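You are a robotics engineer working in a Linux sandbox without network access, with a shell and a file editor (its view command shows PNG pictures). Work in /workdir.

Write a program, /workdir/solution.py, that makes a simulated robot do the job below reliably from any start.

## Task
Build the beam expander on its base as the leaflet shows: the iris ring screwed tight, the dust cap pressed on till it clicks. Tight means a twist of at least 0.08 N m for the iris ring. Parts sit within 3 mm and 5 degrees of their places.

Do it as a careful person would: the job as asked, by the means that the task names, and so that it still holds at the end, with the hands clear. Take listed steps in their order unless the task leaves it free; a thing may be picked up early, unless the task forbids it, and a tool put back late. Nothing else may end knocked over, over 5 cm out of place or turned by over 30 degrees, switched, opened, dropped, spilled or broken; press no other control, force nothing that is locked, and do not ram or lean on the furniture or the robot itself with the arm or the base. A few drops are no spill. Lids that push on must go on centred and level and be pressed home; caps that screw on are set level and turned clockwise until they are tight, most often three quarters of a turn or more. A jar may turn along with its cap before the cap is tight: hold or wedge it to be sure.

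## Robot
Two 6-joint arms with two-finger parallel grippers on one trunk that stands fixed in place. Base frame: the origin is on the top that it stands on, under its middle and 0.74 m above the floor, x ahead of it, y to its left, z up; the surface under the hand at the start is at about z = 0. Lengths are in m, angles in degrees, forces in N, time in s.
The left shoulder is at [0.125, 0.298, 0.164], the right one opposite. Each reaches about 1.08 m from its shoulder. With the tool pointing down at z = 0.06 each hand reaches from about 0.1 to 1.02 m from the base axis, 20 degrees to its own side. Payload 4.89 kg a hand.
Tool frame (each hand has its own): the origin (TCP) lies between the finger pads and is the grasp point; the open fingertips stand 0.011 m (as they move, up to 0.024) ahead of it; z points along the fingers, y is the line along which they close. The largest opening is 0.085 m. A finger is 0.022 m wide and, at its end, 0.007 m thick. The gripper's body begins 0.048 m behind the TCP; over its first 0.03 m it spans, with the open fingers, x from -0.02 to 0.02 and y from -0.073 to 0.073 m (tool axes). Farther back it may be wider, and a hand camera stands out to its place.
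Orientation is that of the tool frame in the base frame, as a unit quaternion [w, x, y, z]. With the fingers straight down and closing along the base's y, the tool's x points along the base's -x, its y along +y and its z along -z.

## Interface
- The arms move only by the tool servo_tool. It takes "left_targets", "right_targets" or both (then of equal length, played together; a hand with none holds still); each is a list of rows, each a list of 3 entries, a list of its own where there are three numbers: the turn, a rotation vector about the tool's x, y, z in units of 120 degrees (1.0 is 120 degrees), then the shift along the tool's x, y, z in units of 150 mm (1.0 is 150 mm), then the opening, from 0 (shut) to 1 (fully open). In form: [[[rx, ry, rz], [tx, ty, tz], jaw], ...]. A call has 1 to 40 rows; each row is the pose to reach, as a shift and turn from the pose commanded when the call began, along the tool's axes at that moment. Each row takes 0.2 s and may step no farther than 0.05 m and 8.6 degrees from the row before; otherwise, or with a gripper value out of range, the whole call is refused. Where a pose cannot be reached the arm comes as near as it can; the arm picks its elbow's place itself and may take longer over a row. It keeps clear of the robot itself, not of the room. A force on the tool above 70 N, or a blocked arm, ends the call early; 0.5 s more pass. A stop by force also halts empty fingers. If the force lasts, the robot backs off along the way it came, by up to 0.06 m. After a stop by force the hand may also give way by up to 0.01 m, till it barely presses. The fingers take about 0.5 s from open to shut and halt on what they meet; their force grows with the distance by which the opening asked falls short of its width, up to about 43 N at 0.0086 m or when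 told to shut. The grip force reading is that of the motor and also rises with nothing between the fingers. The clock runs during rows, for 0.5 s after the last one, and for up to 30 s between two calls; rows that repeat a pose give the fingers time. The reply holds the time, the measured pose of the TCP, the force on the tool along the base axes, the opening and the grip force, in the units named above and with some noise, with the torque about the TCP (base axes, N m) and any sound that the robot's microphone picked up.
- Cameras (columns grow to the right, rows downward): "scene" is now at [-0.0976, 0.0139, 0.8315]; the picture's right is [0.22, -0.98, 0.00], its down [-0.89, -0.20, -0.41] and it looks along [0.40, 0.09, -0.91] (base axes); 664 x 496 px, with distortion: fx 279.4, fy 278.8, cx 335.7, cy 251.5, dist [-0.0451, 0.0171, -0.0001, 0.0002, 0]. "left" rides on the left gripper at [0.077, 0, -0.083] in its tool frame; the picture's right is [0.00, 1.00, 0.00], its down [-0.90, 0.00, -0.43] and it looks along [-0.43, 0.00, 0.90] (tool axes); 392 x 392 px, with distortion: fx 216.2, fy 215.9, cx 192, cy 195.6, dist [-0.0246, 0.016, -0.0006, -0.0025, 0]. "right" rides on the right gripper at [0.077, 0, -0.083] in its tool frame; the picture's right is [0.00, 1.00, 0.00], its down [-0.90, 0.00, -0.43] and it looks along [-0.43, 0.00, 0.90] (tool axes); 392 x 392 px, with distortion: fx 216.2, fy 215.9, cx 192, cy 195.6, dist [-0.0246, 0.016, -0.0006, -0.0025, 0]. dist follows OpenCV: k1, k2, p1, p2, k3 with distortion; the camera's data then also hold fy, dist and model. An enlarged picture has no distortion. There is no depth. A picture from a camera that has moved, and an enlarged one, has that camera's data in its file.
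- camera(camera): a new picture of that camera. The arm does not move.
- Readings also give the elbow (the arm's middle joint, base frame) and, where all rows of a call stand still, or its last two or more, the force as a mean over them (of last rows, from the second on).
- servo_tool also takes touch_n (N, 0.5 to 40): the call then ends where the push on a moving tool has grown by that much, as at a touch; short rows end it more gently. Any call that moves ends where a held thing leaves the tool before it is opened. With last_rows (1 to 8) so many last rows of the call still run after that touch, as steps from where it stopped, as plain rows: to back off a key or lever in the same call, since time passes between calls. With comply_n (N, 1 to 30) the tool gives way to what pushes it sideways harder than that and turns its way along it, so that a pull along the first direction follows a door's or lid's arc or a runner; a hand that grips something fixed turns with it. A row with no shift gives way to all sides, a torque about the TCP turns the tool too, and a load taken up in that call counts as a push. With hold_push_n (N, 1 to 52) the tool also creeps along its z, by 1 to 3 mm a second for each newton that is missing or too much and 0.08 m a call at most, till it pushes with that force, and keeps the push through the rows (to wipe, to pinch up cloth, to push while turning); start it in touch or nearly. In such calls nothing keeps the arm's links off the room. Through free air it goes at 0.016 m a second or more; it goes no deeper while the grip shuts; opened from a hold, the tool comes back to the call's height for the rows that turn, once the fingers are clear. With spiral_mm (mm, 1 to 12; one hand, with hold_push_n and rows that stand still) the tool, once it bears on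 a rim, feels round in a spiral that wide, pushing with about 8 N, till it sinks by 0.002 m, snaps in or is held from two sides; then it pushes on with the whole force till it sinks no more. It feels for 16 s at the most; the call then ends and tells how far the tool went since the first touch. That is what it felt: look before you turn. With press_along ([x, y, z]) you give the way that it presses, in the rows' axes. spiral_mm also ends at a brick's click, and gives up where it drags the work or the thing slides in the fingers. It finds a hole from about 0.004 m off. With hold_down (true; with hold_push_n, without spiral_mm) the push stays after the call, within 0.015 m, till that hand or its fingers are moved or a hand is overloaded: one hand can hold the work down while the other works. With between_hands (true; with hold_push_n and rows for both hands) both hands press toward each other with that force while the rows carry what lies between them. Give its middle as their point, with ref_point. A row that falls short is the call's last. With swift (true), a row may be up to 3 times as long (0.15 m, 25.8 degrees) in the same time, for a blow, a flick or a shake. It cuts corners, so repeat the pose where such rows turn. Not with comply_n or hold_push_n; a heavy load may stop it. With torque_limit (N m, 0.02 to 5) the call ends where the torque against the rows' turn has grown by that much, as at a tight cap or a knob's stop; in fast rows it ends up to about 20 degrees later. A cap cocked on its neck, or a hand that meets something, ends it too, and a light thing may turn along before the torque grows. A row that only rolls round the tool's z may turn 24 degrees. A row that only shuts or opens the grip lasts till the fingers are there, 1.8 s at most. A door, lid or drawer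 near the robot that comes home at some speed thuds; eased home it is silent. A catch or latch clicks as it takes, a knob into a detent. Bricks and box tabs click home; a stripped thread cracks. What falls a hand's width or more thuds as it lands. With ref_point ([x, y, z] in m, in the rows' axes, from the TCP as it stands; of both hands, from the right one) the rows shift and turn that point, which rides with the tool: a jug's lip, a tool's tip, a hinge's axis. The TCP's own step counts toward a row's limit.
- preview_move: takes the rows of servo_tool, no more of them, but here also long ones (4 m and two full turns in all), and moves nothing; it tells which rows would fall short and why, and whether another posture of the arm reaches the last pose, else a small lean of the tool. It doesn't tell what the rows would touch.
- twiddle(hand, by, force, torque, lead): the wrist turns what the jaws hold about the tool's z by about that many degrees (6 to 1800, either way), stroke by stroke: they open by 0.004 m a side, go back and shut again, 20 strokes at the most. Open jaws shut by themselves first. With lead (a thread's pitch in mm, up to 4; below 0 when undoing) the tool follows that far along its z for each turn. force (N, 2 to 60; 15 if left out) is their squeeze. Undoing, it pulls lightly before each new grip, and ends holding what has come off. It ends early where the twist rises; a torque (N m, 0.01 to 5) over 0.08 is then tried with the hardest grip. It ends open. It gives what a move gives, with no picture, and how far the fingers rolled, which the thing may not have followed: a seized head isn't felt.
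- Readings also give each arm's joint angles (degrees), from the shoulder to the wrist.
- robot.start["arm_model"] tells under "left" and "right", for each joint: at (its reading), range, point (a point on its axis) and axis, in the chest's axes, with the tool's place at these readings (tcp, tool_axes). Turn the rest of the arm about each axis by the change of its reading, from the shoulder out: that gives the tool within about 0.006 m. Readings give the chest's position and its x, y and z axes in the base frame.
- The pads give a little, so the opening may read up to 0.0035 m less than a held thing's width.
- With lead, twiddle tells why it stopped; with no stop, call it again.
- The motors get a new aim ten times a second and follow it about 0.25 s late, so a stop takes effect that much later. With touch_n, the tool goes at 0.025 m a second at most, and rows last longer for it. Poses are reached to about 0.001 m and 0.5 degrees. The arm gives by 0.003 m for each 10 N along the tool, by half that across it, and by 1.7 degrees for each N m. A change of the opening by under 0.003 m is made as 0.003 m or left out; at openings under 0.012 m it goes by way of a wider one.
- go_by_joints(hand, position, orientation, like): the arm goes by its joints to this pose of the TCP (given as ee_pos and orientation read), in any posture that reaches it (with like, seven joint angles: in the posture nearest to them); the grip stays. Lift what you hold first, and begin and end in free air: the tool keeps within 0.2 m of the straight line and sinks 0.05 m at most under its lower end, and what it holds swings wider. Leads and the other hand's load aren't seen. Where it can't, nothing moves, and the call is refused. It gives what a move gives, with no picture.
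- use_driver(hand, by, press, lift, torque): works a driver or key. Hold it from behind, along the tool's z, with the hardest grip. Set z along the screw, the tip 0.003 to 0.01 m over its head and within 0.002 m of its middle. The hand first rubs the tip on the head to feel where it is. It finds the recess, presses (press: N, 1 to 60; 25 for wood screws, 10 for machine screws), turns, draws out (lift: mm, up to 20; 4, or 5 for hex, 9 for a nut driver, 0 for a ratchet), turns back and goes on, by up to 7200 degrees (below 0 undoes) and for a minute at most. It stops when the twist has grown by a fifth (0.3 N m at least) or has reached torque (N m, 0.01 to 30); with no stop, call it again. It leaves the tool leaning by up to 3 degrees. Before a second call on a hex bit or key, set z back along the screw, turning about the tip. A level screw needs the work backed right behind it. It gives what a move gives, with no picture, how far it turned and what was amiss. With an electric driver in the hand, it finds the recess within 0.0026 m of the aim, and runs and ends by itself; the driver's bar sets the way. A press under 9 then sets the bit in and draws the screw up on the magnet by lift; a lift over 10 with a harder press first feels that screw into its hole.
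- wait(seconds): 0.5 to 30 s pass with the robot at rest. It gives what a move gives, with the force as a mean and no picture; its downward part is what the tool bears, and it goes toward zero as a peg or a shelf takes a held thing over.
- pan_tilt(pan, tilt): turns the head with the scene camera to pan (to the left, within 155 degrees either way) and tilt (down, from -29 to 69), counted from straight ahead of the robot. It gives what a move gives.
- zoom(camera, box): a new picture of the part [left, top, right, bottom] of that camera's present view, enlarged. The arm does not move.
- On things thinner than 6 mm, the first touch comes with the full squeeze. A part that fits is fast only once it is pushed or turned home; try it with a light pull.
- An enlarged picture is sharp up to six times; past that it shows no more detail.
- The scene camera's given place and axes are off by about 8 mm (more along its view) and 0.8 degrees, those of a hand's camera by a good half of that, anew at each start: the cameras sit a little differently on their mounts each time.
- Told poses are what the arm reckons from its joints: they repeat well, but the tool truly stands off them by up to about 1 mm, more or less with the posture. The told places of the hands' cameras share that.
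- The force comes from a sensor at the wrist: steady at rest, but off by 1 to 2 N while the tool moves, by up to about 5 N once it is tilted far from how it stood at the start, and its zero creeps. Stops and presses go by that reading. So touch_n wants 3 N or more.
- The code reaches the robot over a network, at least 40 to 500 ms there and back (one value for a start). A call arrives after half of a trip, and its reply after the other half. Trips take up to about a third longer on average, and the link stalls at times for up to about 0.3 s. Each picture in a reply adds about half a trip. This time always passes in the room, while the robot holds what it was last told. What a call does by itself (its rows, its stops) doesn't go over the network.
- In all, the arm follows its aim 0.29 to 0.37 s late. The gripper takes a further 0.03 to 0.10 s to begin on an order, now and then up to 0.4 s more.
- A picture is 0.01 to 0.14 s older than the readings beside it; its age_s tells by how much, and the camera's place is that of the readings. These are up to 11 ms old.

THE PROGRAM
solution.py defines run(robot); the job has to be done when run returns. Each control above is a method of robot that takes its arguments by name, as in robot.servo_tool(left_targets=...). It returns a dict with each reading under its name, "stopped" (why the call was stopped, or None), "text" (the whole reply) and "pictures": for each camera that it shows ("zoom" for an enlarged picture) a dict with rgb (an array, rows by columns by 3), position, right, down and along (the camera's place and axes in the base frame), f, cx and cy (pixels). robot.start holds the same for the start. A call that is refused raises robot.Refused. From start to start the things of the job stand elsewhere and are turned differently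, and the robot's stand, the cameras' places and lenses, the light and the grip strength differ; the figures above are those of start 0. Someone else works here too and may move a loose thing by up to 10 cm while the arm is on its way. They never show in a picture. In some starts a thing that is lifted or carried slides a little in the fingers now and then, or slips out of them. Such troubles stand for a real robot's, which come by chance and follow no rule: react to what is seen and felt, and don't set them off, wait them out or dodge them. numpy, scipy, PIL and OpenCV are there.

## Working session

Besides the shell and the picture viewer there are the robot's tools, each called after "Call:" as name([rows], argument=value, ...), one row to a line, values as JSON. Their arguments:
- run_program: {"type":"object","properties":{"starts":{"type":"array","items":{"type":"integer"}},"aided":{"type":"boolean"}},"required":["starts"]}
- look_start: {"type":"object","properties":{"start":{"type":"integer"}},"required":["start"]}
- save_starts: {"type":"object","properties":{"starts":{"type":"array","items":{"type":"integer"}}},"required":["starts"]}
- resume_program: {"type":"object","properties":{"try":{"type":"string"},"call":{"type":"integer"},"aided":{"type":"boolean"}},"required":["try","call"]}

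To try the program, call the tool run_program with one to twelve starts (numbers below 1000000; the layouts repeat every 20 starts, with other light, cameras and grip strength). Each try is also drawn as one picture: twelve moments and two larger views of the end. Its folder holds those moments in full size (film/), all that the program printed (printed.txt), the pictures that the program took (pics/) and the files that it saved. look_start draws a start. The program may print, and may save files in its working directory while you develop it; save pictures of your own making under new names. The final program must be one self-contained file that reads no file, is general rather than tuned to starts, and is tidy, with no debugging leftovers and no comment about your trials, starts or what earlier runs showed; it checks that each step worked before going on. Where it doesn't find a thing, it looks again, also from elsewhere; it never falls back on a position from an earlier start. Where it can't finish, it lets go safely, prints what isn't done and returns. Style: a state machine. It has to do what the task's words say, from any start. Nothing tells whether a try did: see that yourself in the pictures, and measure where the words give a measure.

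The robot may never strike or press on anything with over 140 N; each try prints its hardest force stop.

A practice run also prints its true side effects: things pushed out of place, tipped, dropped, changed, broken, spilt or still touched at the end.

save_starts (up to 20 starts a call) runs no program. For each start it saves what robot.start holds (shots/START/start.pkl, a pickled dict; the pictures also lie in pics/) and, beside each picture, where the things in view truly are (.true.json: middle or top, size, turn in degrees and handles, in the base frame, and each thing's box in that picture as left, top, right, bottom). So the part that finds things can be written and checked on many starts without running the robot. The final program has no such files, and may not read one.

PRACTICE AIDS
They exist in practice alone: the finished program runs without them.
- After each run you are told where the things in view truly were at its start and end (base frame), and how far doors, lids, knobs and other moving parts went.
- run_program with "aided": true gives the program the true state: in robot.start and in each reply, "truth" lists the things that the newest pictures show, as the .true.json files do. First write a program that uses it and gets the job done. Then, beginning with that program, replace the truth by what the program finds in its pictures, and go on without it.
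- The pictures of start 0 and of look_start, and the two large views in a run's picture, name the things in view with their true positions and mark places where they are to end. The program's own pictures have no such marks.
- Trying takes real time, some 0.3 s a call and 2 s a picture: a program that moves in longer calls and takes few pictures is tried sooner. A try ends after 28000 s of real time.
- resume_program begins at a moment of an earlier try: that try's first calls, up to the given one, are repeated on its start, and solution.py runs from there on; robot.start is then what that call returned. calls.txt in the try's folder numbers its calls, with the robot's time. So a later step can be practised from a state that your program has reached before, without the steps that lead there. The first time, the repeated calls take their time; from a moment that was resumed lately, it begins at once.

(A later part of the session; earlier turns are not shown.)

```bash
cd /workdir/dev; cat p70_handling.py
```

```text
# ---------------------------------------------------------------- planning how to move a part

FINGER_GAP = 10.0                               # how much wider than a part the fingers open to take it
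SHIFTING_TILTS = (0, 20, -20, 35, -35, 55)
TURNING_TILTS = ((-35, 55), (55, -35))          # at the pick and at the put-down: a quarter turn


@dataclass
class Move:
    """A way to take a part, and either seat it or put it down again handier."""
    hand: Hand
    part: Part
    grasp: np.ndarray
    viewpoint: np.ndarray
    last_tilt: float
    seating: bool
    rough: bool = False           # whether the part's pose is only guessed
    retried: bool = False


def grasps(part, tilt, last_tilt, seating):
    """The tool poses that take a part with one tilt, such that it can be let go with another."""
    kind, pitch, turn = part.kind, part.pitch(), np.sign(last_tilt - tilt)
    axis = heading(part.pose[:3, 2])
    if pitch == LYING:
        yaws = [axis + 90 + 90 * turn] if turn and kind in ONE_WAY else [axis, axis + 180]
        low = 0.8 if kind is ROD else 2 if turn else max(2, kind.shape.width / 2 - 12)
        aside, half = 0.0, kind.shape.height / 2
    else:
        yaws = yaw_of(part.pose) + np.arange(0, 360, 90 if kind.square else 15)
        low = kind.low if seating else 2
        aside, half = (3 if kind.square else -8) * np.sin(np.radians(tilt)), kind.shape.width / 2
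    if turn and kind is not ROD:
        aside = turn * (half - 2 - corner_drop(last_tilt))
    tips = np.r_[part.middle()[:2], part.heights()[0] + low + corner_drop(tilt)]
    asides = (0, 22, -22, 42, -42) if kind is ROD and pitch == LYING and not seating else (aside,)
    return [facing(tips + rot(Z, yaw) @ (aside * X), fingertip(kind.shape.width) * Z, yaw, tilt)
            for aside in asides for yaw in yaws]


def viewpoint(part, grasp):
    """A pose over a grasp from which the camera looks down on the part."""
    over = shifted(grasp, 65 * Z)
    gap = (part.middle() - (over @ CAMERA_MOUNT)[:3, 3]) * [0.6, 0.6, 0]
    return shifted(over, unit(gap) * min(np.linalg.norm(gap), 45))


def squared_up(kind, pose):
    """The same pose of a held part, counted with its y along the fingers' closing line."""
    if kind not in ONE_WAY and pose[:3, 2] @ (X - Z) < 0:
        pose = kind.reversed(pose)
    spin = heading(pose[:3, :3].T @ Y) - 90
    return pose @ upright((0, 0, 0), 90 * round(spin / 90) if kind.square else spin)


def seatings(bench, kind, seat, held):
    """For each way round: the tool's pose with the part seated, above the tower, and beside that to look."""
    caged = kind is not ROD and any(part.kind is ROD and part.heights()[1] > seat[2] for part in bench.built)
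    rise = max(bench.tower().height - seat[2], kind.entry) + (22 if kind is ROD else 10)
    options = []
    for turn in range(0, 360, 90 if caged else 15):
        seated = bench.base @ upright(seat, turn) @ inverse(held)
        back = rot(Z, tool_yaw(seated)) @ X * (1 if tool_tilt(seated) < 20 else -1.6)
        over = shifted(seated, rise * Z)
        options.append([seated, over, shifted(over, (kind.radius + 22) * back)])
    return options


def best_seating(bench, hand, kind, seat, held):
    return bench.best(hand, seatings(bench, kind, seat, held), kind.shape.width + 8, None if kind is ROD else BASE)


def ways_onward(part):
    """Tilt at the pick, tilt at the end, whether it ends on the seat, and what speaks against it."""
    if part.pitch() == UPRIGHT:
        return [(tilt, tilt, True, tilt / 15) for tilt in part.kind.tilts]
    if part.kind is ROD:
        return [(tilt, tilt + 90, True, -0.7 * tilt) for tilt in (0, -8, -15)]
    return [(*tilts, False, 0) for tilts in TURNING_TILTS]


def ways_aside(part, cost):
    """Likewise, for moving a part to where it is handier."""
    per_degree = 0.2 if part.kind is ROD else 0.07
    return [(tilt, tilt, False, cost + abs(tilt) * per_degree) for tilt in SHIFTING_TILTS if not part.is_standing_rod()]


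def best_move(bench, part, seat, ways):
    """The best move of a part in one of these ways, with its rating."""
    kind, rated = part.kind, [(-np.inf, None)]
    for tilt, last_tilt, seating, cost in ways:
        for hand in bench.hands:
            options = [[G, viewpoint(part, G), hand.raised(G, 220)]
                       for G in grasps(part, tilt, last_tilt, seating) if hand.reaches(G)]
            rating, poses = bench.best(hand, options, kind.shape.width + FINGER_GAP, part)
            if poses and seating:
                held = squared_up(kind, inverse(poses[0]) @ part.pose)
                rating = min(rating, best_seating(bench, hand, kind, seat, held)[0] + 4)
            if np.isfinite(rating):
                rated.append((rating - cost - 3 * hand.parked, Move(hand, part, *poses[:2], last_tilt, seating)))
    return max(rated, key=lambda entry: entry[0])


def plan_move(bench, kind, seat, put_downs):
    """The best way to get a loose part of this kind nearer to its seat, or else to make room round it; or None."""
    parts, detour = [part for part in bench.loose if part.kind is kind], 8 * (1 + put_downs)
    rated = [best_move(bench, part, seat, ways_onward(part) + ways_aside(part, detour)) for part in parts]
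    if not any(move for _, move in rated):
        for part, other in product(parts, bench.loose):
            distance = np.linalg.norm(other.middle() - part.middle())
            if distance < 90:
                rated.append(best_move(bench, other, seat, ways_aside(other, distance)))
    return max(rated, key=lambda entry: entry[0])[1]


def crossings(patch):
    """Where the fingers can shut across a patch at about its narrowest: the point, their yaw and what speaks against it."""
    middle, found = patch.mean(0), []
    for yaw in range(0, 360, 10):
        along, across, _ = ((patch - middle) @ rot(Z, yaw)).T
        for share in (0, -0.18, 0.18, -0.35, 0.35):
            aside = share * np.ptp(along)
            ends = across[abs(along - aside) < 14] if (abs(along - aside) < 14).any() else across
            at = middle + rot(Z, yaw) @ (aside, (ends.min() + ends.max()) / 2, 0)
            found.append((np.ptp(across), at, yaw, 12 * abs(share)))
    width = min(entry[0] for entry in found)
    return width, [entry[1:] for entry in found if entry[0] < 1.12 * width + 6]


def plan_rescue(bench, kind, patch):
    """A way to take a part that shows only as a patch, as low as there is room, and the opening for it."""
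    (width, places), posts, moves = crossings(patch), bench.posts(), [(-np.inf, None, None)]
    low, pitch = (0.8, LYING) if kind is ROD else (1.5, UPRIGHT)
    for floor, gap, tilt, hand in product((0, 12, 26), (22, 10), SHIFTING_TILTS, bench.hands):
        cost = floor / 2 + (22 - gap) / 4 + abs(tilt) / (4 if kind is ROD else 10) + 3 * hand.parked
        opening = min(width + gap, FULL_OPENING)
        for at, yaw, off_middle in places:
            if 16 - cost - off_middle > moves[-1][0]:
                grasp = facing((*at[:2], floor + low + corner_drop(tilt)), fingertip(width) * Z, yaw, tilt)
                rating, poses = bench.best(hand, [[grasp, shifted(grasp, 60 * Z), hand.raised(grasp, 220)]], opening)
                if rating - cost - off_middle > moves[-1][0] and bench.room(hand, [grasp], width, posts) > 1:
                    part = Part(kind, kind.resting(patch.mean(0), yaw, pitch, floor))
                    moves.append((rating - cost - off_middle, Move(hand, part, *poses[:2], tilt, False, True), opening))
    if len(moves) == 1:
        raise Trouble(f"there is no way to take the fallen {kind.name}")
    return moves[-1][1:]


def settled(part, at, floor=0.0):
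    """The pose that a part, held about level, takes when put down over a point."""
    axis = part.pose[:3, 2]
    level = unit(axis * ([1, 1, 0] if part.pitch() == LYING else [0, 0, 1]))
    flat = Part(part.kind, turned(part.pose, turn_onto(axis, level), part.middle()))
    return shifted(flat.pose, np.r_[at - flat.middle()[:2], floor - flat.heights()[0]])


def putting_down(bench, hand, tilt, seat):
    """The tool's pose for putting its load on a roomy spot, from which it can go on to its seat, if that is given."""
    load, posts = hand.load, bench.posts()
    spots = np.mgrid[180:460:15, -300:301:15].reshape(2, -1).T
    room = (np.linalg.norm(spots[:, None] - posts[:, :2], axis=2) - posts[:, 2] - np.minimum(posts[:, 3], 150) / 3).min(1)
    reach = np.min([np.linalg.norm(spots - other.foot[:2], axis=1) for other in bench.hands], 0)
    worth = np.minimum(room, 80) - np.linalg.norm(spots - hand.pose[:2, 3], axis=1) / 30 - np.maximum(350 - reach, 0)
    options = []
    for _ in range(8):
        at = spots[worth.argmax()]
        worth[np.linalg.norm(spots - at, axis=1) < 40] = -np.inf
        for yaw in range(0, 360, 20):
            down = settled(Part(load.kind, pointing_down((0, 0, 0), yaw, tilt) @ load.pose), at) @ inverse(load.pose)
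            options.append([down, shifted(down, 45 * Z)])
    best = (-np.inf, None)
    for rating, (down, _) in bench.rated(hand, options, load.kind.shape.width + FINGER_GAP, load=load, enough=45):
        if min(rating / 4, 8) <= best[0]:
            break
        part = Part(load.kind, down @ load.pose)
        onward = 8 if seat is None else max(best_move(bench, part, seat, ways_onward(part))[0], -50)
        best = max(best, (min(rating / 4, onward), down), key=lambda entry: entry[0])
    return best[1]


# ---------------------------------------------------------------- measuring with a hand's camera

def look_at(hand, part, margin):
    """A view of a part, or of the head of a standing rod, and the shape that is to be seen in it."""
    shape = part.kind.shape
    if part.is_standing_rod():
        return hand.look(apply(part.pose, 118 * Z), 8 + margin), ROD_HEAD
    return hand.look(part.middle(), np.hypot(part.kind.radius, shape.height / 2) + margin), shape


def find_close_up(hand, part):
    """Fit a part near where it is thought to be.  One that has fallen may lie the other way round."""
    (view, shape), kind = look_at(hand, part, 16), part.kind
    turns = (-4, 0, 4) if kind.square or part.pitch() == LYING else (0,)
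    fits = [locate(view, shape, [turned(pose, rot(Z, turn), part.middle()) for turn in turns], 14,
                   (5, 5, 0.5, 0, 0, 3), hand.screens(), pivot=kind.shape.height / 2)
            for pose in [part.pose, kind.reversed(part.pose)][:1 + (kind in ONE_WAY)]]
    return fits[-1] if fits[-1].score > fits[0].score + 0.08 else fits[0]


def measure_load(hand):
    """Find how the part sits in the fingers: the grip turns it a little, and it may have slid down."""
    kind, screens = hand.load.kind, hand.screens()
    standing_rod = Part(kind, hand.pose @ hand.load.pose).is_standing_rod()
    held = squared_up(kind, hand.load.pose)
    view, shape = look_at(hand, Part(kind, shifted(hand.pose @ held, -5 * Z)), 12 if standing_rod else 10)
    prior = view.tool @ held
    guesses = [shifted(prior, -slide * Z) for slide in (np.arange(-7.5, 30, 1.5) if standing_rod else np.arange(-3, 12, 1.5))]
    grip = np.clip(apply(inverse(held), 10 * Z)[2], 0, kind.shape.height)
    spread = (0.2, 1, 10, 0, 0, 0) if standing_rod else (0.5, 1, 5, 2, 4, 2)
    fit = locate(view, shape, guesses, 1.0, spread, screens, pivot=grip, prior=prior, yaw=tool_yaw(view.tool))
    if fit.score < GOOD_FIT:
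        raise Unseen(f"the {kind.name} is not seen in the fingers")
    hand.load.pose = inverse(view.tool) @ fit.pose


def measure_foot(hand):
    """Turn a held rod's pose about its head, so that it ends at the first rim that shows along its shaft.

    The hand rises between the pictures: the rim keeps its place in them, and what lies behind it does not.
    """
    swings, profiles = np.arange(-11, 11, 0.1), []
    for rise in (0, 14, 14):
        if rise:
            hand.go(shifted(hand.aim, rise * Z), step=10)
        view = hand.look((hand.pose @ hand.load.pose)[:3, 3], 16)
        pose = view.tool @ hand.load.pose
        near = unit((view.camera[:3, 3] - pose[:3, 3]) * [1, 1, 0])
        rim = np.array([rot(Z, turn) @ near for turn in range(-60, 61, 10)])
        feet = pose[:3, 3] + np.outer(swings, near)
        inner, outer = (view.sample(LIFTED_SHADOWS[view.rgb], view.project(feet[:, None] + radius * rim + 0.9 * Z)).mean(1)
                        for radius in (2.7, 3.3))
        profiles.append(ndimage.gaussian_filter1d(np.linalg.norm(outer - inner, axis=1), 1))
    steps = np.median(profiles, 0)
    peaks = find_peaks(steps, prominence=max(6, steps.max() / 5))[0]
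    if len(peaks):
        head = apply(pose, ROD.shape.height * Z)
        hand.load.pose = inverse(view.tool) @ turned(pose, turn_onto(pose[:3, 2], head - feet[peaks[0]]), head)


def measure_tower(bench, hand, height, *more):
    """Find the base again from the edges of what stands on it, round about this height."""
    view, tower, screens = hand.look(apply(bench.base, height * Z), 36), bench.tower(*more), hand.screens(True)
    fit = refine([view], tower, bench.base, (3, 3, 0.3, 0, 0, 2), screens, height)
    if fit.score < CLEAR_FIT:
        guesses = [bench.base @ upright((0, 0, 0), turn) for turn in (-4, 0, 4)]
        fit = locate(view, tower, guesses, 12, (3, 3, 0.3, 0, 0, 2), screens, pivot=height)
    if fit.score < GOOD_FIT:
        raise Unseen("the base is not where it was")
    bench.base = fit.pose
    return view


def tower_views(bench, part):
    """Tool poses from which the camera looks aslant at a part of the tower, between the open fingers."""
    top = apply(bench.base, part.pose[:3, 3] + part.kind.shape.height * Z)
    spot = (-10, 0, max(bench.tower().height - top[2], 0) + 55)
    return [facing(top, spot, yaw_of(bench.base) + turn) for turn in range(0, 360, 30)]


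def search_views(point):
    """Tool poses from which the camera sees the table round a point, clear of the fingers."""
    spot = apply(CAMERA_MOUNT, (0, -90, 320))
    return [facing(point, spot, yaw, tilt) for tilt in (40, 20) for yaw in range(0, 360, 30)]


def find_on_tower(bench, hand, part, proud=0.0):
    """Fit a part near its place on the tower, or up to proud above that.  Its poses are in the base's frame."""
    kind = part.kind
    if kind is ROD:
        view = look_at(hand, Part(ROD, bench.base @ part.pose), 10)[0]
    else:
        view = measure_tower(bench, hand, part.heights()[1] - 5, part)
    seat, screens = bench.base @ part.pose, [*hand.screens(), (bench.tower(), bench.base)]
    level = max((refine([view], kind.shape, shifted(seat, z * Z), (0.4, 0.4, 0.5, 0, 0, 1), screens)
                 for z in {0.0, proud}), key=lambda fit: fit.score)
    free = refine([view], kind.shape, level.pose, (1, 1, 3, 4, 4, 2), screens)
    fit = free if free.score > level.score + 0.05 else level
    return Fit(inverse(bench.base) @ fit.pose, fit.score), level.score


def seen_seated(bench, hand, part, proud=0.0):
    """How well the picture shows a part at its place on the tower, or up to proud above that."""
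    (fit, score), top = find_on_tower(bench, hand, part, proud), part.kind.shape.height * Z
    off = apply(fit.pose, top) - apply(part.pose, top)
    off[2] -= np.clip(off[2], 0, proud)
    return score if lean_of(fit.pose) < 4 and np.linalg.norm(off) < 1.8 else 0.0
```

```bash
cd /workdir/dev; cat p80_machine.py
```

```text
# ---------------------------------------------------------------- the state machine

MOST_ATTEMPTS = 30                # plans and recoveries in one step
HOME = 1.5                        # how near to its seat a part counts as home
NUDGES = [0 * X, 0 * X] + [rot(Z, turn) @ (2 * X) for turn in (0, 180, 60, 240, 120, 300)]
LOWEST_IN_CAGE = 104.5            # the knuckles meet the rods' ends if the fingertips go lower
TAMP_OFFSET = 3.6                 # how far a tube can go off the axis between the rods
IRIS_TORQUE, IRIS_LEAD = 0.2, 1.0
CAP_PUSHES = (15, 25, 38, 50)


class State(Enum):
    SURVEY = auto()
    CALIBRATE = auto()
    PLAN = auto()
    INSPECT = auto()
    SEARCH = auto()
    RESCUE = auto()
    PICK = auto()
    PUT_DOWN = auto()
    PUT_BACK = auto()
    CARRY = auto()
    INSERT = auto()
    LET_IN = auto()
    TAMP = auto()
    SCREW = auto()
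    SQUARE = auto()
    PRESS = auto()
    CHECK = auto()
    RECOVER = auto()
    FINISH = auto()
    DONE = auto()


class Builder:
    """Each state is the method of its name, which returns the next state."""

    def __init__(self, robot):
        self.robot, self.bench = robot, Bench(robot)
        self.hand = self.bench.hands[0]
        self.move = None              # the present pick, and what is to follow it
        self.turn = 0.0               # the part's turn on its seat
        self.over = self.beside = None
        self.last_seen = np.zeros(3)  # where a search begins
        self.begin_step()

    def begin_step(self):
        self.attempts = self.put_downs = 0
        self.rescues = []             # where the fingers have gone for a stray patch
        self.searched = False         # whether the whole table has been looked over in vain
        self.lifted = False           # whether the step's part has been taken up
        self.fastened = False         # whether it has been screwed tight or has clicked
        self.bench.spoilt, self.bench.doubted = [], []

    def run(self, state=State.SURVEY):
        while state is not State.DONE:
            self.attempts += state in (State.PLAN, State.RECOVER)
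            if self.attempts > MOST_ATTEMPTS:
                state = State.FINISH
            try:
                state = getattr(self, state.name.lower())()
            except (Trouble, self.robot.Refused) as trouble:
                print(trouble)
                state = State.DONE if state is State.FINISH else State.RECOVER

    @property
    def step(self):
        return STEPS[len(self.bench.built)]

    def seated(self):
        """The tool's pose with its load on the seat."""
        return self.bench.base @ upright(self.step[1], self.turn) @ inverse(self.hand.load.pose)

    def height_over_seat(self):
        return (self.hand.pose @ self.hand.load.pose)[2, 3] - apply(self.bench.base, self.step[1])[2]

    def take(self, hand):
        self.hand = hand
        self.bench.use(hand)

    # Finding out

    def survey(self):
        self.bench.survey()
        return State.PLAN if all(hand.calibrated for hand in self.bench.hands) else State.CALIBRATE

    def calibrate(self):
        bench = self.bench
        for hand in reversed(bench.hands):
            if not hand.calibrated:
                seen = bench.base
                self.take(hand)
                calibrate(bench, hand)
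                bench.correct_head((bench.base[:3, 3] - seen[:3, 3]) * [1, 1, 0])
        return State.PLAN

    def plan(self):
        if len(self.bench.built) == len(STEPS):
            return State.FINISH
        kind, seat = self.step
        at_hand = any(part.kind is kind for part in self.bench.loose)
        if self.bench.missing()[kind] and not (at_hand and self.searched):
            return State.INSPECT if self.lifted else State.SEARCH
        self.move = plan_move(self.bench, kind, seat, self.put_downs)
        if not self.move:
            raise Trouble(f"there is no way to take the {kind.name}")
        return State.PICK

    def inspect(self):
        """A part that has left the fingers may be in its place after all: see that from two sides."""
        bench, (kind, seat) = self.bench, self.step
        part = Part(kind, upright(seat))
        views, scores = tower_views(bench, part), []
        while len(scores) < 2 and min(scores, default=1) > SEATED_FIT:
            hand, self.beside = bench.best_hand(views)
            if not hand:
                return State.SEARCH
            self.go_to_look(hand, self.beside)
            try:
                scores.append(seen_seated(bench, hand, part, kind.proud))
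            except Unseen:
                return State.SEARCH
            views = [T for T in views if apart(T @ CAMERA_MOUNT, self.beside @ CAMERA_MOUNT) > 80]
        if min(scores) < SEATED_FIT or np.mean(scores) < CLEAR_FIT:
            return State.SEARCH
        return State.CHECK if self.fastened else {IRIS: State.SCREW, CAP: State.PRESS}.get(kind, State.CHECK)

    def search(self):
        """Look the table over with the hands' cameras, beginning with the likeliest places."""
        bench, kind = self.bench, self.step[0]
        grid = [np.array([x, y, 0.0]) for x in (130, 330, 530) for y in range(-500, 501, 200)]
        grid.sort(key=lambda point: np.linalg.norm(point - self.last_seen))
        for point in [patch.mean(0) for patch in self.strays()] + [self.last_seen] + grid:
            with suppress(OutOfReach):
                self.look_over(point)
            if not bench.missing()[kind]:
                return State.PLAN
            if self.strays():
                return State.RESCUE
        self.searched, self.rescues, bench.doubted = True, [], []
        raise Trouble(f"the {kind.name} is nowhere to be seen")

    def look_over(self, point):
        hand, pose = self.bench.best_hand(search_views(point * [1, 1, 0]))
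        if hand:
            self.go_to_look(hand, pose)
            self.bench.gather(self.bench.hand_plan(hand, point * [1, 1, 0]))

    def go_to_look(self, hand, pose):
        self.take(hand)
        hand.asked_opening = FULL_OPENING
        self.bench.spoilt.append(pose)
        self.bench.travel(hand, pose)

    def strays(self):
        """The patches that may be the step's part and have not been tried too often, the nearest first."""
        patches = [patch for kind, patch in self.bench.strays if kind is self.step[0]
                   and sum(np.linalg.norm(patch.mean(0) - point) < 25 for point in self.rescues) < 3]
        return sorted(patches, key=lambda patch: np.linalg.norm(patch.mean(0) - self.last_seen))

    # Handling

    def pick(self):
        bench, move = self.bench, self.move
        hand, part, kind = move.hand, move.part, move.part.kind
        self.take(hand)
        self.last_seen = part.middle()
        bench.spoilt.append(move.grasp)
        hand.asked_opening = kind.shape.width + FINGER_GAP
        bench.travel(hand, move.viewpoint)
        grip, fit = inverse(part.pose) @ move.grasp, find_close_up(hand, part)
        if fit.score < GOOD_FIT:
            return self.lose(part)
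        same_way_round, part.pose = fit.pose[:3, 2] @ part.pose[:3, 2] > 0, fit.pose
        if kind is ROD and not bench.lies_flat(part):
            return self.lose(part)
        if not same_way_round:
            print(f"the {kind.name} lies the other way round")
            return State.PLAN
        grasp = part.pose @ grip
        above = shifted(grasp, (part.heights()[1] + 8 - hand.lowest_tip(grasp)) * Z)
        hand.go(above)
        if hand.feel((grasp, 5), force=6) and hand.pose[2, 3] > grasp[2, 3] + 2:
            raise Trouble(f"the fingers met something over the {kind.name}")
        view, shape = look_at(hand, part, 6)
        fit = locate(view, shape, [part.pose], 2, (5, 5, 0.5, 0, 0, 3), hand.screens(), pivot=kind.shape.height / 2)
        if fit.score < GOOD_FIT:
            hand.go(above)
            return self.lose(part)
        part.pose = fit.pose
        move.grasp = part.pose @ grip
        hand.go(move.grasp)
        if kind is ROD and part.pitch() == LYING:
            hand.feel((shifted(move.grasp, -4 * Z), 1), force=4)
            part.pose = shifted(part.pose, (hand.lowest_tip(hand.pose) - part.heights()[0]) * Z)
        hand.grip(part)
        bench.spoilt.pop()
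        bench.loose.remove(part)
        return self.lift()

    def lose(self, part):
        print(f"the {part.kind.name} is not where it was")
        self.bench.loose.remove(part)
        self.bench.doubted.append(part)
        return State.SEARCH

    def rescue(self):
        """A fallen part that leans on something is taken by its outline, and moved to a clear spot."""
        bench, kind = self.bench, self.step[0]
        self.last_seen = self.strays()[0].mean(0)
        self.look_over(self.last_seen)
        patches = self.strays()
        self.rescues.append(self.last_seen)
        if not patches:
            return State.PLAN
        self.move, opening = plan_rescue(bench, kind, patches[0])
        hand, grasp = self.move.hand, self.move.grasp
        self.take(hand)
        bench.spoilt.append(grasp)
        hand.asked_opening = opening
        bench.travel(hand, self.move.viewpoint)
        if kind is ROD:
            hand.feel((shifted(grasp, 35 * Z), 5), (shifted(grasp, 3 * Z), 2), (shifted(grasp, -4 * Z), 1), force=4)
        elif hand.feel((shifted(grasp, 35 * Z), 5), (grasp, 2), force=4):
            hand.go(shifted(hand.aim, 2 * Z))
        hand.grip_by_feel(self.move.part)
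        self.move.grasp, bench.doubted, bench.strays = hand.aim, [], []
        return self.lift()

    def lift(self):
        self.lifted = True
        self.hand.go(shifted(self.hand.aim, 45 * Z), step=10)
        return State.CARRY if self.move.seating else State.PUT_DOWN

    def put_down(self):
        hand, kind = self.hand, self.hand.load.kind
        pose = putting_down(self.bench, hand, self.move.last_tilt, self.step[1] if kind is self.step[0] else None)
        if pose is None:
            raise Trouble(f"there is no place to put the {kind.name} down")
        at = Part(kind, pose @ hand.load.pose).middle()[:2]
        self.bench.travel(hand, shifted(pose, 45 * Z))
        with suppress(Unseen):
            measure_load(hand)
        self.set_down(settled(Part(kind, hand.pose @ hand.load.pose), at) @ inverse(hand.load.pose))
        self.put_downs += 1
        return State.SEARCH if self.move.rough else State.PLAN

    def put_back(self):
        self.bench.travel(self.hand, shifted(self.move.grasp, 45 * Z))
        self.set_down(self.move.grasp)
        return State.SURVEY

    def set_down(self, pose):
        hand, part = self.hand, Part(self.hand.load.kind, pose @ self.hand.load.pose)
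        hand.go(shifted(pose, 35 * Z))
        depth = 5 + (hand.lowest_tip(pose) if self.move.rough else 0)
        touched = hand.feel((shifted(pose, 5 * Z), 3), (shifted(pose, -depth * Z), 1), force=4)
        if not touched or part.is_standing_rod() and hand.pose[2, 3] > pose[2, 3] + 16:
            raise Trouble(f"the {part.kind.name} would not stay there")
        hand.release(FINGER_GAP)
        self.last_seen = part.middle()
        if not self.move.rough:
            self.bench.loose.append(part)
        hand.go(shifted(hand.aim, 60 * Z), step=15)

    def carry(self):
        bench, hand, (kind, seat) = self.bench, self.hand, self.step
        hand.load.pose = squared_up(kind, hand.load.pose)
        poses = best_seating(bench, hand, kind, seat, hand.load.pose)[1]
        if not poses:
            raise Trouble(f"there is no way to seat the {kind.name}")
        seated, self.over, self.beside = poses
        bench.spoilt.append(seated)
        self.turn = yaw_of(inverse(bench.base) @ seated @ hand.load.pose)
        if is_level(seated):
            views = [[T] for T in tower_views(bench, Part(kind, upright(seat)))]
            for _, (view,) in bench.rated(hand, views, hand.asked_opening, load=hand.load)[:1]:
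                bench.bring(hand, view)
                measure_tower(bench, hand, seat[2] + kind.entry)
            bench.travel(hand, self.beside, 9)
            with suppress(Unseen):
                measure_load(hand)
        else:
            bench.bring(hand, self.beside)
            measure_load(hand)
            measure_tower(bench, hand, seat[2] + kind.entry)
            if kind is ROD:
                measure_foot(hand)
        self.over = shifted(self.seated(), (self.over[2, 3] - seated[2, 3]) * Z)
        hand.go(shifted(hand.aim, max(self.over[2, 3] - hand.aim[2, 3], 0) * Z), step=10)
        if hand.feel((self.over, 5), force=5):
            raise Trouble(f"the {kind.name} met the tower")
        askew = kind is LONG_TUBE and lean_of(bench.built[-1].pose) > 1
        return State.LET_IN if kind is GOLD else State.TAMP if askew else State.INSERT

    def insert(self):
        """Lower the part by touch.  Where it lands on a rim, measure again and try a little to the side."""
        hand, (kind, seat) = self.hand, self.step
        for nudge in NUDGES:
            goal = shifted(self.seated(), rot(Z, tool_yaw(hand.pose)) @ nudge)
            legs = [(kind.entry + 3, 4), (kind.entry - 4, 1), (3, 2.5), (-4, 1)]
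            legs = [(shifted(goal, z * Z), step) for z, step in legs if z != 3 or kind.entry > 12]
            if hand.feel(*legs, force=5) and self.work_home():
                return State.SCREW if kind is IRIS else self.let_go()
            hand.go(shifted(hand.aim, max(kind.entry + 4 - self.height_over_seat(), 4) * Z), step=5)
            if not is_level(hand.pose):
                measure_load(hand)
                measure_tower(self.bench, hand, seat[2] + kind.entry)
        raise Trouble(f"the {kind.name} does not go in")

    def work_home(self):
        """After a touch, push on a part that only rubs in what guides it.  Returns True if it can be let go."""
        hand, kind = self.hand, self.step[0]
        if self.height_over_seat() > HOME and not is_level(hand.pose):
            measure_load(hand)
        if kind.proud:
            return self.height_over_seat() < kind.entry - 1
        for _ in range(2):
            if HOME < self.height_over_seat() < kind.entry - HOME:
                hand.feel((shifted(hand.aim, -(self.height_over_seat() + 4) * Z), 1), force=7)
        return self.height_over_seat() < (kind.entry / 2 if kind is ROD else HOME)

    def let_in(self):
        """The fingers cannot reach this seat between the rods: the part slips down the last bit."""
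        hand, seated = self.hand, self.seated()
        hand.feel((shifted(seated, (LOWEST_IN_CAGE - hand.lowest_tip(seated)) * Z), 3), force=4)
        return self.let_go(4)

    def tamp(self):
        """The cell under this tube has caught askew: press its high side down with the tube's rim."""
        hand, cell, (_, cell_seat) = self.hand, self.bench.built[-1], STEPS[len(self.bench.built) - 1]
        across, flat = hand.aim[:3, 1], cell_seat[2] + cell.kind.shape.height - self.step[1][2]
        for side in np.array([1, -1]) * np.copysign(TAMP_OFFSET, across @ (self.bench.base @ cell.pose)[:3, 2]):
            goal = shifted(self.seated(), side * across + flat * Z)
            hand.feel((shifted(goal, 9 * Z), 4), (shifted(goal, -4 * Z), 1), force=10)
            print("tamp", side, self.height_over_seat() - flat, hand.force)
            level = self.height_over_seat() < flat + 1
            hand.go(shifted(goal, 9 * Z), step=5)
            if level:
                break
        cell.pose = upright(cell_seat)
        measure_load(hand)
        return State.INSERT

    def screw(self):
        hand = self.hand
        if not hand.load:
            self.grip_on_tower(Part(IRIS, upright(np.add(self.step[1], IRIS.proud * Z))))
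        tight = hand.tighten(IRIS_TORQUE, IRIS_LEAD) or hand.tighten(IRIS_TORQUE, IRIS_LEAD)
        hand.go(shifted(hand.aim, 30 * Z), step=12)
        if not tight:
            raise Trouble("the iris ring does not get tight")
        return State.SQUARE

    def square(self):
        """The twist has turned the cage within its play: the flat pads set the end plate straight again."""
        self.grip_on_tower(self.bench.built[-1])
        self.hand.release()
        self.hand.go(shifted(self.hand.aim, 45 * Z), step=12)
        self.fastened = True
        return State.CHECK

    def grip_on_tower(self, part):
        """Take hold of a part, posed in the base's frame, from above."""
        bench, hand = self.bench, self.hand
        part = Part(part.kind, bench.base @ part.pose)
        hand.asked_opening = part.kind.shape.width + FINGER_GAP
        options = [[grasp, shifted(grasp, 45 * Z)] for grasp in grasps(part, 0, 0, True)]
        poses = bench.best(hand, options, hand.asked_opening, BASE)[1]
        if not poses:
            raise Trouble(f"there is no way to take hold of the {part.kind.name}")
        hand.go(poses[1])
        if hand.feel((poses[0], 5), force=5):
            raise Trouble("the fingers met the tower")
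        hand.grip(part)

    def press(self):
        """Press the cap home with the shut fingertips."""
        hand, top = self.hand, apply(self.bench.base, np.add(self.step[1], CAP.shape.height * Z))
        home = facing(top, fingertip(0) * Z, tool_yaw(hand.pose))
        hand.go(shifted(home, 25 * Z), step=12)
        hand.set_opening(0)
        hand.feel((shifted(home, 10 * Z), 4), (shifted(home, -3 * Z), 1), force=5)
        for force in CAP_PUSHES:
            hand.push(force)
            if hand.clicked:
                break
        self.fastened = hand.clicked
        hand.back_off(40)
        if not self.fastened:
            raise Trouble("the dust cap does not click")
        return State.CHECK

    def let_go(self, gap=8.0):
        hand = self.hand
        hand.release(gap)
        hand.go(shifted(hand.aim, (self.over[2, 3] - hand.aim[2, 3]) * Z), step=12)
        return State.PRESS if self.step[0] is CAP else State.INSPECT if is_level(hand.pose) else State.CHECK

    def check(self):
        kind, seat = self.step
        part = Part(kind, upright(seat))
        self.hand.asked_opening = 60
        self.hand.go(self.beside, step=20)
        if seen_seated(self.bench, self.hand, part) < SEATED_FIT:
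            fit = find_on_tower(self.bench, self.hand, part)[0]
            if kind is not GOLD or fit.score < CLEAR_FIT or lean_of(fit.pose) < 2:
                raise Trouble(f"the {kind.name} is not on its seat")
            print(f"the {kind.name} has caught askew")
            part.pose = fit.pose
        self.bench.built.append(part)
        self.begin_step()
        return State.PLAN

    # Getting out of trouble

    def recover(self):
        self.last_seen = self.hand.pose[:3, 3]
        self.get_clear()
        if not self.hand.load:
            return State.SURVEY
        self.move.retried = not self.move.retried
        return State.PUT_BACK if not self.move.retried else State.CARRY if self.move.seating else State.PUT_DOWN

    def get_clear(self):
        hand = self.hand
        if not hand.parked:
            hand.back_off(20)
            with suppress(OutOfReach):
                hand.go(hand.raised(hand.aim, max(hand.aim[2, 3], 280)), step=15)

    def finish(self):
        for kind, _ in STEPS[len(self.bench.built):]:
            print(f"not done: {kind.name}")
        for let_go_safely in (self.put_back, self.put_down):
            if self.hand.load:
                with suppress(Trouble):
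                    self.get_clear()
                    let_go_safely()
        for hand in self.bench.hands:
            hand.park()
        return State.DONE


def run(robot):
    Builder(robot).run()
```

```bash
cd /workdir/dev; cat p00_head.py p35_kit.py p40_arm.py
```

```text
"""Build the beam expander that the leaflet shows.

Lengths are in mm and angles in degrees; poses are 4x4 matrices in the base frame.
The head camera finds the parts roughly.  Each hand camera is calibrated on the base,
and then measures, by fitting the parts' edges, a part on the table, the same part
in the fingers and the place where it goes.  Touch tells when a part is home.
"""
from collections import Counter
from contextlib import suppress
from dataclasses import dataclass
from enum import Enum, auto
from itertools import product

import cv2
import numpy as np
from scipy import ndimage
from scipy.optimize import least_squares
from scipy.signal import find_peaks
from scipy.spatial.transform import Rotation


# ---------------------------------------------------------------- the kit

UPRIGHT, LYING, UPSIDE_DOWN = 0, 90, 180


@dataclass(frozen=True, eq=False)
class Kind:
    """A sort of part and the way it is put on."""
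    name: str
    shape: Shape
    colour: str
    low: float = 2.0         # how far above its underside the fingertips stay
    entry: float = 0.0       # how far above its seat it first meets what guides it
    tilts: tuple = (0,)      # the tool's tilts with which it can be seated
    square: bool = False
    proud: float = 0.0       # how far above its seat it rests before it is fastened

    @property
    def radius(self):
        return self.shape.width * (0.68 if self.square else 0.5)

    def reversed(self, pose):
        """The pose of such a part in the same place, end for end."""
        return pose @ frame(self.shape.height * Z, rot(Y, 180))

    def resting(self, at, yaw=0.0, pitch=UPRIGHT, floor=0.0):
        """The pose of such a part with its middle over a point."""
        middle = floor + (self.shape.width if pitch == LYING else self.shape.height) / 2
        return upright((*at[:2], middle), yaw) @ frame(R=rot(Y, pitch)) @ frame(-self.shape.height / 2 * Z)


BASE = Kind("base", base_shape(), "any", square=True)
STAND = Kind("rod stand", stand_shape(), "pale", square=True)
GREEN = Kind("green lens cell", cell_shape(), "green", low=6, entry=5)
GOLD = Kind("gold waveplate cell", cell_shape(), "yellow", low=9.5, entry=5)
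PURPLE = Kind("purple lens cell", cell_shape(), "purple", low=6.5, entry=5)
SHORT_TUBE = Kind("short lens tube", tube_shape(15), "black", low=5, entry=10)
LONG_TUBE = Kind("long lens tube", tube_shape(30), "black", low=22, entry=10)
ROD = Kind("cage rod", rod_shape(), "pale", low=97, entry=28, tilts=(0, 15, 30, 55))
RED = Kind("red cage plate", plate_shape(False), "red", entry=82, tilts=(43,), square=True)
BLUE = Kind("blue cage plate", plate_shape(False), "blue", low=2.5, entry=40, square=True)
SILVER = Kind("silver end plate", plate_shape(True), "pale", low=2.5, entry=12, square=True)
IRIS = Kind("iris ring", iris_shape(), "plain", low=4, entry=7, proud=3.1)
CAP = Kind("dust cap", cap_shape(), "yellow", low=3, entry=7, proud=1.5)
ONE_WAY = (RED, BLUE, SILVER, IRIS, CAP)        # of the others, either end may be up

# The leaflet's steps: what goes on, and where its underside sits on the base.
STEPS = [(GREEN, (0, 0, 49)), (SHORT_TUBE, (0, 0, 54)), *[(ROD, (*at, 26)) for at in ROD_HOLES],
         (RED, (0, 0, 69)), (GOLD, (0, 0, 76.7)), (LONG_TUBE, (0, 0, 81.7)), (BLUE, (0, 0, 111.7)),
         (PURPLE, (0, 0, 119.4)), (SHORT_TUBE, (0, 0, 124.4)), (SILVER, (0, 0, 139.4)),
         (IRIS, (0, 0, 152.1)), (CAP, (0, 0, 166.1))]


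@dataclass(eq=False)
class Part:
    kind: Kind
    pose: np.ndarray

    def middle(self):
        return apply(self.pose, self.kind.shape.height / 2 * Z)

    def heights(self):
        """How low and how high it reaches."""
        z = apply(self.pose, self.kind.shape.hull)[:, 2]
        return z.min(), z.max()

    def pitch(self):
        return 90 * round(lean_of(self.pose) / 90)

    def is_standing_rod(self):
        return self.kind is ROD and self.pitch() != LYING

    def spine(self):
        """The part as spheres along its axis."""
        height, radius = self.kind.shape.height, self.kind.radius
        count = int(np.ceil(height / max(radius, 10)))
        return np.c_[apply(self.pose, np.outer((np.arange(count) + 0.5) / count * height, Z)), np.full(count, radius)]

    def posts(self):
        """The part as upright cylinders: (x, y, radius, top)."""
        if self.kind is STAND:
            return [(*apply(self.pose, x * X)[:2], 22, 27) for x in np.linspace(-54, 54, 7)]
        if self.pitch() != LYING:
            return [(*self.middle()[:2], self.kind.radius, self.heights()[1])]
        return [(x, y, r + 2, z + r) for x, y, z, r in self.spine()]


# ---------------------------------------------------------------- arms

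FULL_OPENING = 85.0
SHOULDER_HEIGHT, UPPER_ARM, FOREARM, WRIST_OFFSET, WRIST_LINK, HAND_LENGTH = 164, 425, 392, 134, 100, 242
NEAREST_REACH, ARM_SPANS, ROLL_LIMIT, SIDEWAYS_LIMIT = 268, (160, 795), 166, 62
PARK_HEIGHT = 430.0


class Trouble(Exception):
    """A step did not work out; the state machine decides what to try next."""


class Dropped(Trouble):
    """The part has left the fingers."""


class Unseen(Trouble):
    """A picture does not show what it should."""


class OutOfReach(Trouble):
    """The arm cannot get to a pose."""


def hand_spheres(opening):
    """The gripper and its camera as spheres (x, y, z, radius) in the tool's frame."""
    half, tip = opening / 2, fingertip(opening)
    side = [(6, half + 4, tip - 6, 6), (-6, half + 4, tip - 6, 6), (0, half + 6, tip - 22, 12),
            (0, half + 17, tip - 48, 17), (0, half / 2 + 42, -48, 17), (0, 58, -70, 18), (0, 22, -85, 25)]
    middle = [(0, 0, -72, 26), (0, 0, -115, 42), (0, 0, -160, 44), (0, 0, -200, 44), (-40, 0, -103, 26),
              (79, 0, -100, 27), (52, 0, -112, 14)]
    return np.array(side + [(x, -y, z, r) for x, y, z, r in side] + middle, float)


def gap_between(spheres, others):
    return (np.linalg.norm(spheres[:, None, :3] - others[:, :3], axis=2) - spheres[:, 3:] - others[:, 3]).min()


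class Hand:
    """One arm with its gripper and camera."""

    def __init__(self, robot, side):
        self.robot, self.side = robot, side
        self.inward = 1 if side == "right" else -1
        self.foot = 1000 * np.array([*robot.start["arm_model"][side]["point"][0][:2], 0])
        self.mount = CAMERA_MOUNT
        self.rest, self.ready = self._high_pose(-self.inward * 145, 540), self._high_pose(self.inward * 35)
        self.calibrated = self.parked = self.clicked = False
        self.load = None          # the part in the fingers, posed in the tool's frame
        self.asked_opening = FULL_OPENING
        self._read(robot.start)
        self.aim = self.pose

    # Readings

    def _read(self, reply):
        w, x, y, z = reply[self.side + "_orientation"]
        self.pose = frame(1000 * np.array(reply[self.side + "_ee_pos"]), Rotation.from_quat([x, y, z, w]).as_matrix())
        self.opening = 1000 * reply[self.side + "_width"]
        self.force = np.array(reply[self.side + "_wrist_force"])
        self.moment = np.array(reply[self.side + "_moment"])
        self.stopped, self.text = reply["stopped"], reply["text"]
        self.clicked |= any(line.startswith("heard") and ("snap" in line or "click" in line)
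                            for line in self.text.splitlines())

    def wait(self, seconds=0.5):
        self._read(self.robot.wait(seconds=seconds))

    def look(self, point, radius):
        """An enlarged picture of what lies within radius of a point."""
        lens = self.robot.start["pictures"][self.side]
        q = apply(inverse(self.pose @ self.mount), point)
        size = np.array(lens["rgb"].shape[1::-1])
        half = np.clip(lens["f"] * radius * np.linalg.norm(q) / q[2] ** 2, size.min() / 12, size.min() / 2)
        middle = np.clip([lens["cx"], lens["cy"]] + lens["f"] * q[:2] / q[2], half, size - half)
        box = [int(v) for v in np.r_[middle - half, middle + half]]
        picture = self.robot.zoom(camera=self.side, box=box)["pictures"]["zoom"]
        tool = frame(self.pose[:3, 3], camera_pose(picture)[:3, :3] @ CAMERA_MOUNT[:3, :3].T)
        return View(picture, tool @ self.mount, tool)

    def screens(self, with_load=False):
        """What of the hand may hide things from its camera."""
        load = [(self.load.kind.shape, self.pose @ self.load.pose)] if with_load and self.load else []
        return [(fingers(self.opening), self.pose)] + load

    # Kinematics

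    def lowest_tip(self, T):
        """How low the fingertips reach at a pose."""
        return apply(T, fingertip(self.opening) * Z)[2] - corner_drop(tool_tilt(T))

    def posture(self, T):
        """The arm's joints (shoulder, elbow, three of the wrist), its heading and the last joint's angle."""
        wrist = T[:3, 3] - HAND_LENGTH * T[:3, 2]
        out = (wrist - self.foot) * [1, 1, 0]
        reach = max(np.linalg.norm(out), WRIST_OFFSET + 1)
        bearing = heading(out) - self.inward * np.degrees(np.arcsin(WRIST_OFFSET / reach))
        ahead, left = rot(Z, bearing)[:, :2].T
        link = unit(np.cross(T[:3, 2], left))
        bend = wrist - WRIST_LINK * link
        first = bend - self.inward * WRIST_OFFSET * left
        shoulder = self.foot + SHOULDER_HEIGHT * Z
        span = np.clip(np.linalg.norm(first - shoulder), 100, UPPER_ARM + FOREARM - 1)
        along = (UPPER_ARM ** 2 - FOREARM ** 2 + span ** 2) / (2 * span)
        line = unit(first - shoulder)
        elbow = shoulder + along * line + np.sqrt(max(UPPER_ARM ** 2 - along ** 2, 0)) * np.cross(line, left)
        roll = np.degrees(np.arctan2(T[:3, 1] @ link, -T[:3, 0] @ link))
        return (shoulder + self.inward * WRIST_OFFSET * left, elbow, first, bend, wrist), bearing, roll

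    def reaches(self, T):
        (shoulder, _, first, bend, wrist), bearing, roll = self.posture(T)
        nearest = NEAREST_REACH - np.clip(wrist[2] - HAND_LENGTH - 60, 0, 120) / 4
        return (np.linalg.norm((wrist - self.foot)[:2]) > nearest and bend[2] > 65 and abs(roll) < ROLL_LIMIT
                and abs(T[:3, 2] @ rot(Z, bearing) @ Y) < np.sin(np.radians(SIDEWAYS_LIMIT))
                and ARM_SPANS[0] < np.linalg.norm(first - shoulder) < ARM_SPANS[1])

    def strain(self, T):
        """How awkward a pose is: near the end of the last joint's range, or of the arm's reach."""
        (shoulder, _, first, _, _), _, roll = self.posture(T)
        return abs(roll) / 60 + max(np.linalg.norm(first - shoulder) - 700, 0) / 20

    def raised(self, T, height):
        """The pose taken up to a height, and as far towards the arm's foot as it must be to stay in reach."""
        out = unit((T[:3, 3] - HAND_LENGTH * T[:3, 2] - self.foot) * [1, 1, 0])
        poses = [shifted(T, (height - T[2, 3]) * Z - back * out) for back in range(0, 200, 15)]
        return next(filter(self.reaches, poses), poses[0])

    def spheres(self, T, opening):
        """The hand, the wrist with the forearm, and the upper arm, each as spheres in the base frame."""
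        (shoulder, elbow, first, bend, wrist), _, _ = self.posture(T)
        own = hand_spheres(opening)
        top = elbow + shoulder - self.foot - SHOULDER_HEIGHT * Z
        links = [(wrist, bend, 3, 52), (bend, first, 4, 52), (first, elbow, 8, 48), (top, (top + shoulder) / 2, 5, 62)]
        links = [np.c_[np.linspace(a, b, count), np.full(count, r)] for a, b, count, r in links]
        return np.c_[apply(T, own[:, :3]), own[:, 3]], np.vstack(links[:-1]), links[-1]

    def path(self, A, B, step=40.0, turn=7.5, round_foot=False):
        """Poses from A to B, straight or round the arm's foot, turning the way that the last joint allows."""
        (_, from_bearing, from_roll), (_, to_bearing, to_roll) = self.posture(A), self.posture(B)
        swing = wrap(to_bearing) - wrap(from_bearing)
        spin = wrap(tool_yaw(B) - tool_yaw(A) - swing + to_roll - from_roll) + swing - to_roll + from_roll
        rest = rotvec(A[:3, :3].T @ rot(Z, -spin) @ B[:3, :3])
        a, b = A[:3, 3] - self.foot, B[:3, 3] - self.foot
        arc = wrap(heading(b) - heading(a) - swing) + swing if round_foot else 0.0
        b = rot(Z, -arc) @ b
        length = np.linalg.norm(b - a) + abs(np.radians(arc)) * max(np.linalg.norm(a[:2]), np.linalg.norm(b[:2]))
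        count = int(np.ceil(max(length / step, (abs(spin) + np.linalg.norm(rest)) / turn, 1)))
        shares = np.arange(1, count + 1) / count
        if count > 2 and step > 10:
            speeds = np.r_[0.3, 0.7, np.ones(count - 2), 0.7, 0.3]
            shares = np.cumsum(speeds) / speeds.sum()
        return [frame(self.foot + rot(Z, s * arc) @ (a + s * (b - a)), rot(Z, s * spin) @ A[:3, :3] @ rot(rest, s))
                for s in shares]

    # Motion

    def _rows(self, poses):
        steps = [inverse(self.aim) @ T for T in poses]
        jaw = float(np.clip(self.asked_opening / FULL_OPENING, 0, 1))
        return {self.side + "_targets": [[(rotvec(S[:3, :3]) / 120).tolist(), (S[:3, 3] / 150).tolist(), jaw]
                                         for S in steps]}

    def play(self, poses, **options):
        """Run through the poses.  Returns False if a touch or a twist ended the move early."""
        while poses:
            poses = self.path(self.aim, poses[0], 48, 8.2)[:-1] + poses
            turned = [np.linalg.norm(rotvec(self.aim[:3, :3].T @ T[:3, :3])) > 165 for T in poses[:40]]
            count = turned.index(True) if any(turned) else len(turned)
            self._read(self.robot.servo_tool(**self._rows(poses[:count]), **options))
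            if self.load and self.opening < self.asked_opening + 1.2:
                self.aim, lost, self.load = self.pose, self.load, None
                raise Dropped(f"the {lost.kind.name} slipped out of the fingers")
            if self.stopped:
                self.aim = self.pose
                return False
            goal, poses = poses[count - 1], poses[count:]
            self._track(goal, options)
        return True

    def _track(self, goal, options):
        """The rows count from the commanded pose, which is not told: follow it through the readings' scatter."""
        gap = inverse(goal) @ self.pose
        if "hold_push_n" in options or np.linalg.norm(gap[:3, 3]) > 3 or "out of reach" in self.text:
            self.aim = self.pose
        elif "touch_n" in options:
            self.aim = goal
        else:
            self.aim = nudged(goal, np.clip(np.r_[gap[:3, 3], rotvec(gap[:3, :3])], -1, 1) * np.repeat([0.3, 0.1], 3))

    def follow(self, legs, step):
        """Move freely along (goal, whether round the foot) legs and come to rest at the last goal."""
        poses, start = [], self.aim
        for goal, round_foot in legs:
            poses += self.path(start, goal, step, round_foot=round_foot)
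            start = goal
        self.parked = False
        if not self.play(poses + [goal]):
            raise Trouble(f"the {self.side} arm was stopped: {self.stopped}")
        gap = inverse(goal) @ self.pose
        if np.linalg.norm(gap[:3, 3]) > 5 or np.linalg.norm(rotvec(gap[:3, :3])) > 3:
            raise OutOfReach(f"the {self.side} arm fell short of its goal")

    def go(self, goal, step=40.0):
        self.follow([(goal, False)], step)

    def feel(self, *legs, force=5.0):
        """Move along (goal, mm a row) legs till the push has grown by force.  Returns True if it did."""
        poses, start = [], self.aim
        for goal, step in legs:
            poses += self.path(start, goal, step)
            start = goal
        return not self.play(poses, touch_n=force)

    def set_opening(self, opening):
        self.asked_opening = opening
        self.play([self.aim] * 2)

    def grip(self, part):
        """Shut on a part and take it as the load; the pads bring its axis into their middle plane."""
        width = part.kind.shape.width
        self.set_opening(width - 4.5)
        if not -2.5 < self.opening - width < 1.5:
            self.set_opening(width + 10)
            raise Trouble(f"the fingers did not get the {part.kind.name}")
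        held = Part(part.kind, inverse(self.pose) @ part.pose)
        axis, middle = held.pose[:3, 2], held.middle()
        held.pose = shifted(turned(held.pose, turn_onto(axis, axis * [1, 0, 1]), middle), -middle[1] * Y)
        self.load, self.clicked = held, False

    def grip_by_feel(self, part):
        """Shut step by step on a part whose pose is only roughly known, and take it as the load."""
        shape, opening = part.kind.shape, self.asked_opening
        while self.opening < self.asked_opening + 2.5 and self.asked_opening > 0:
            self.set_opening(max(self.asked_opening - 3.5, 0))
        if not 3 < self.opening < 1.5 * shape.width + 3:
            self.set_opening(opening)
            raise Trouble(f"the fingers did not get the {part.kind.name}")
        self.load = Part(part.kind, inverse(self.pose) @ part.pose)

    def release(self, gap=8.0):
        self.load = None
        self.set_opening(self.opening + 1 + gap)

    def tighten(self, torque, lead):
        """Turn what lies between the fingers clockwise.  Returns True if the twist rose to the torque."""
        self.load = None
        self._read(self.robot.twiddle(hand=self.side, by=1440, force=15, torque=torque, lead=lead))
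        self.aim, self.asked_opening = self.pose, self.opening
        return "torque asked" in (self.stopped or "")

    def push(self, force):
        self.play([self.aim] * 10, hold_push_n=force)

    def back_off(self, height):
        """Go straight up from a contact, in which the arm has given way by an unknown amount."""
        self.play(self.path(self.aim, shifted(self.aim, height * Z), 8) + [shifted(self.aim, height * Z)])
        self.aim = self.pose

    def _high_pose(self, bearing, reach=400):
        return pointing_down(self.foot + rot(Z, bearing) @ (reach * X) + PARK_HEIGHT * Z, bearing)

    def park(self):
        """Swing the arm back over its own side, out of the other arm's way and of the head camera's view."""
        if not self.parked:
            front = self._high_pose(np.clip(heading(self.aim[:3, 3] - self.foot), -50, 50))
            up = self.raised(self.aim, max(self.aim[2, 3], 330))
            behind = self._high_pose(-self.inward * 130)
            self.follow([(up, False), (front, False), (behind, True), (self.rest, False)], 44)
            self.parked = True

    def unpark(self):
        if self.parked:
            self.follow([(self._high_pose(-self.inward * 130), False), (self.ready, True)], 44)
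```

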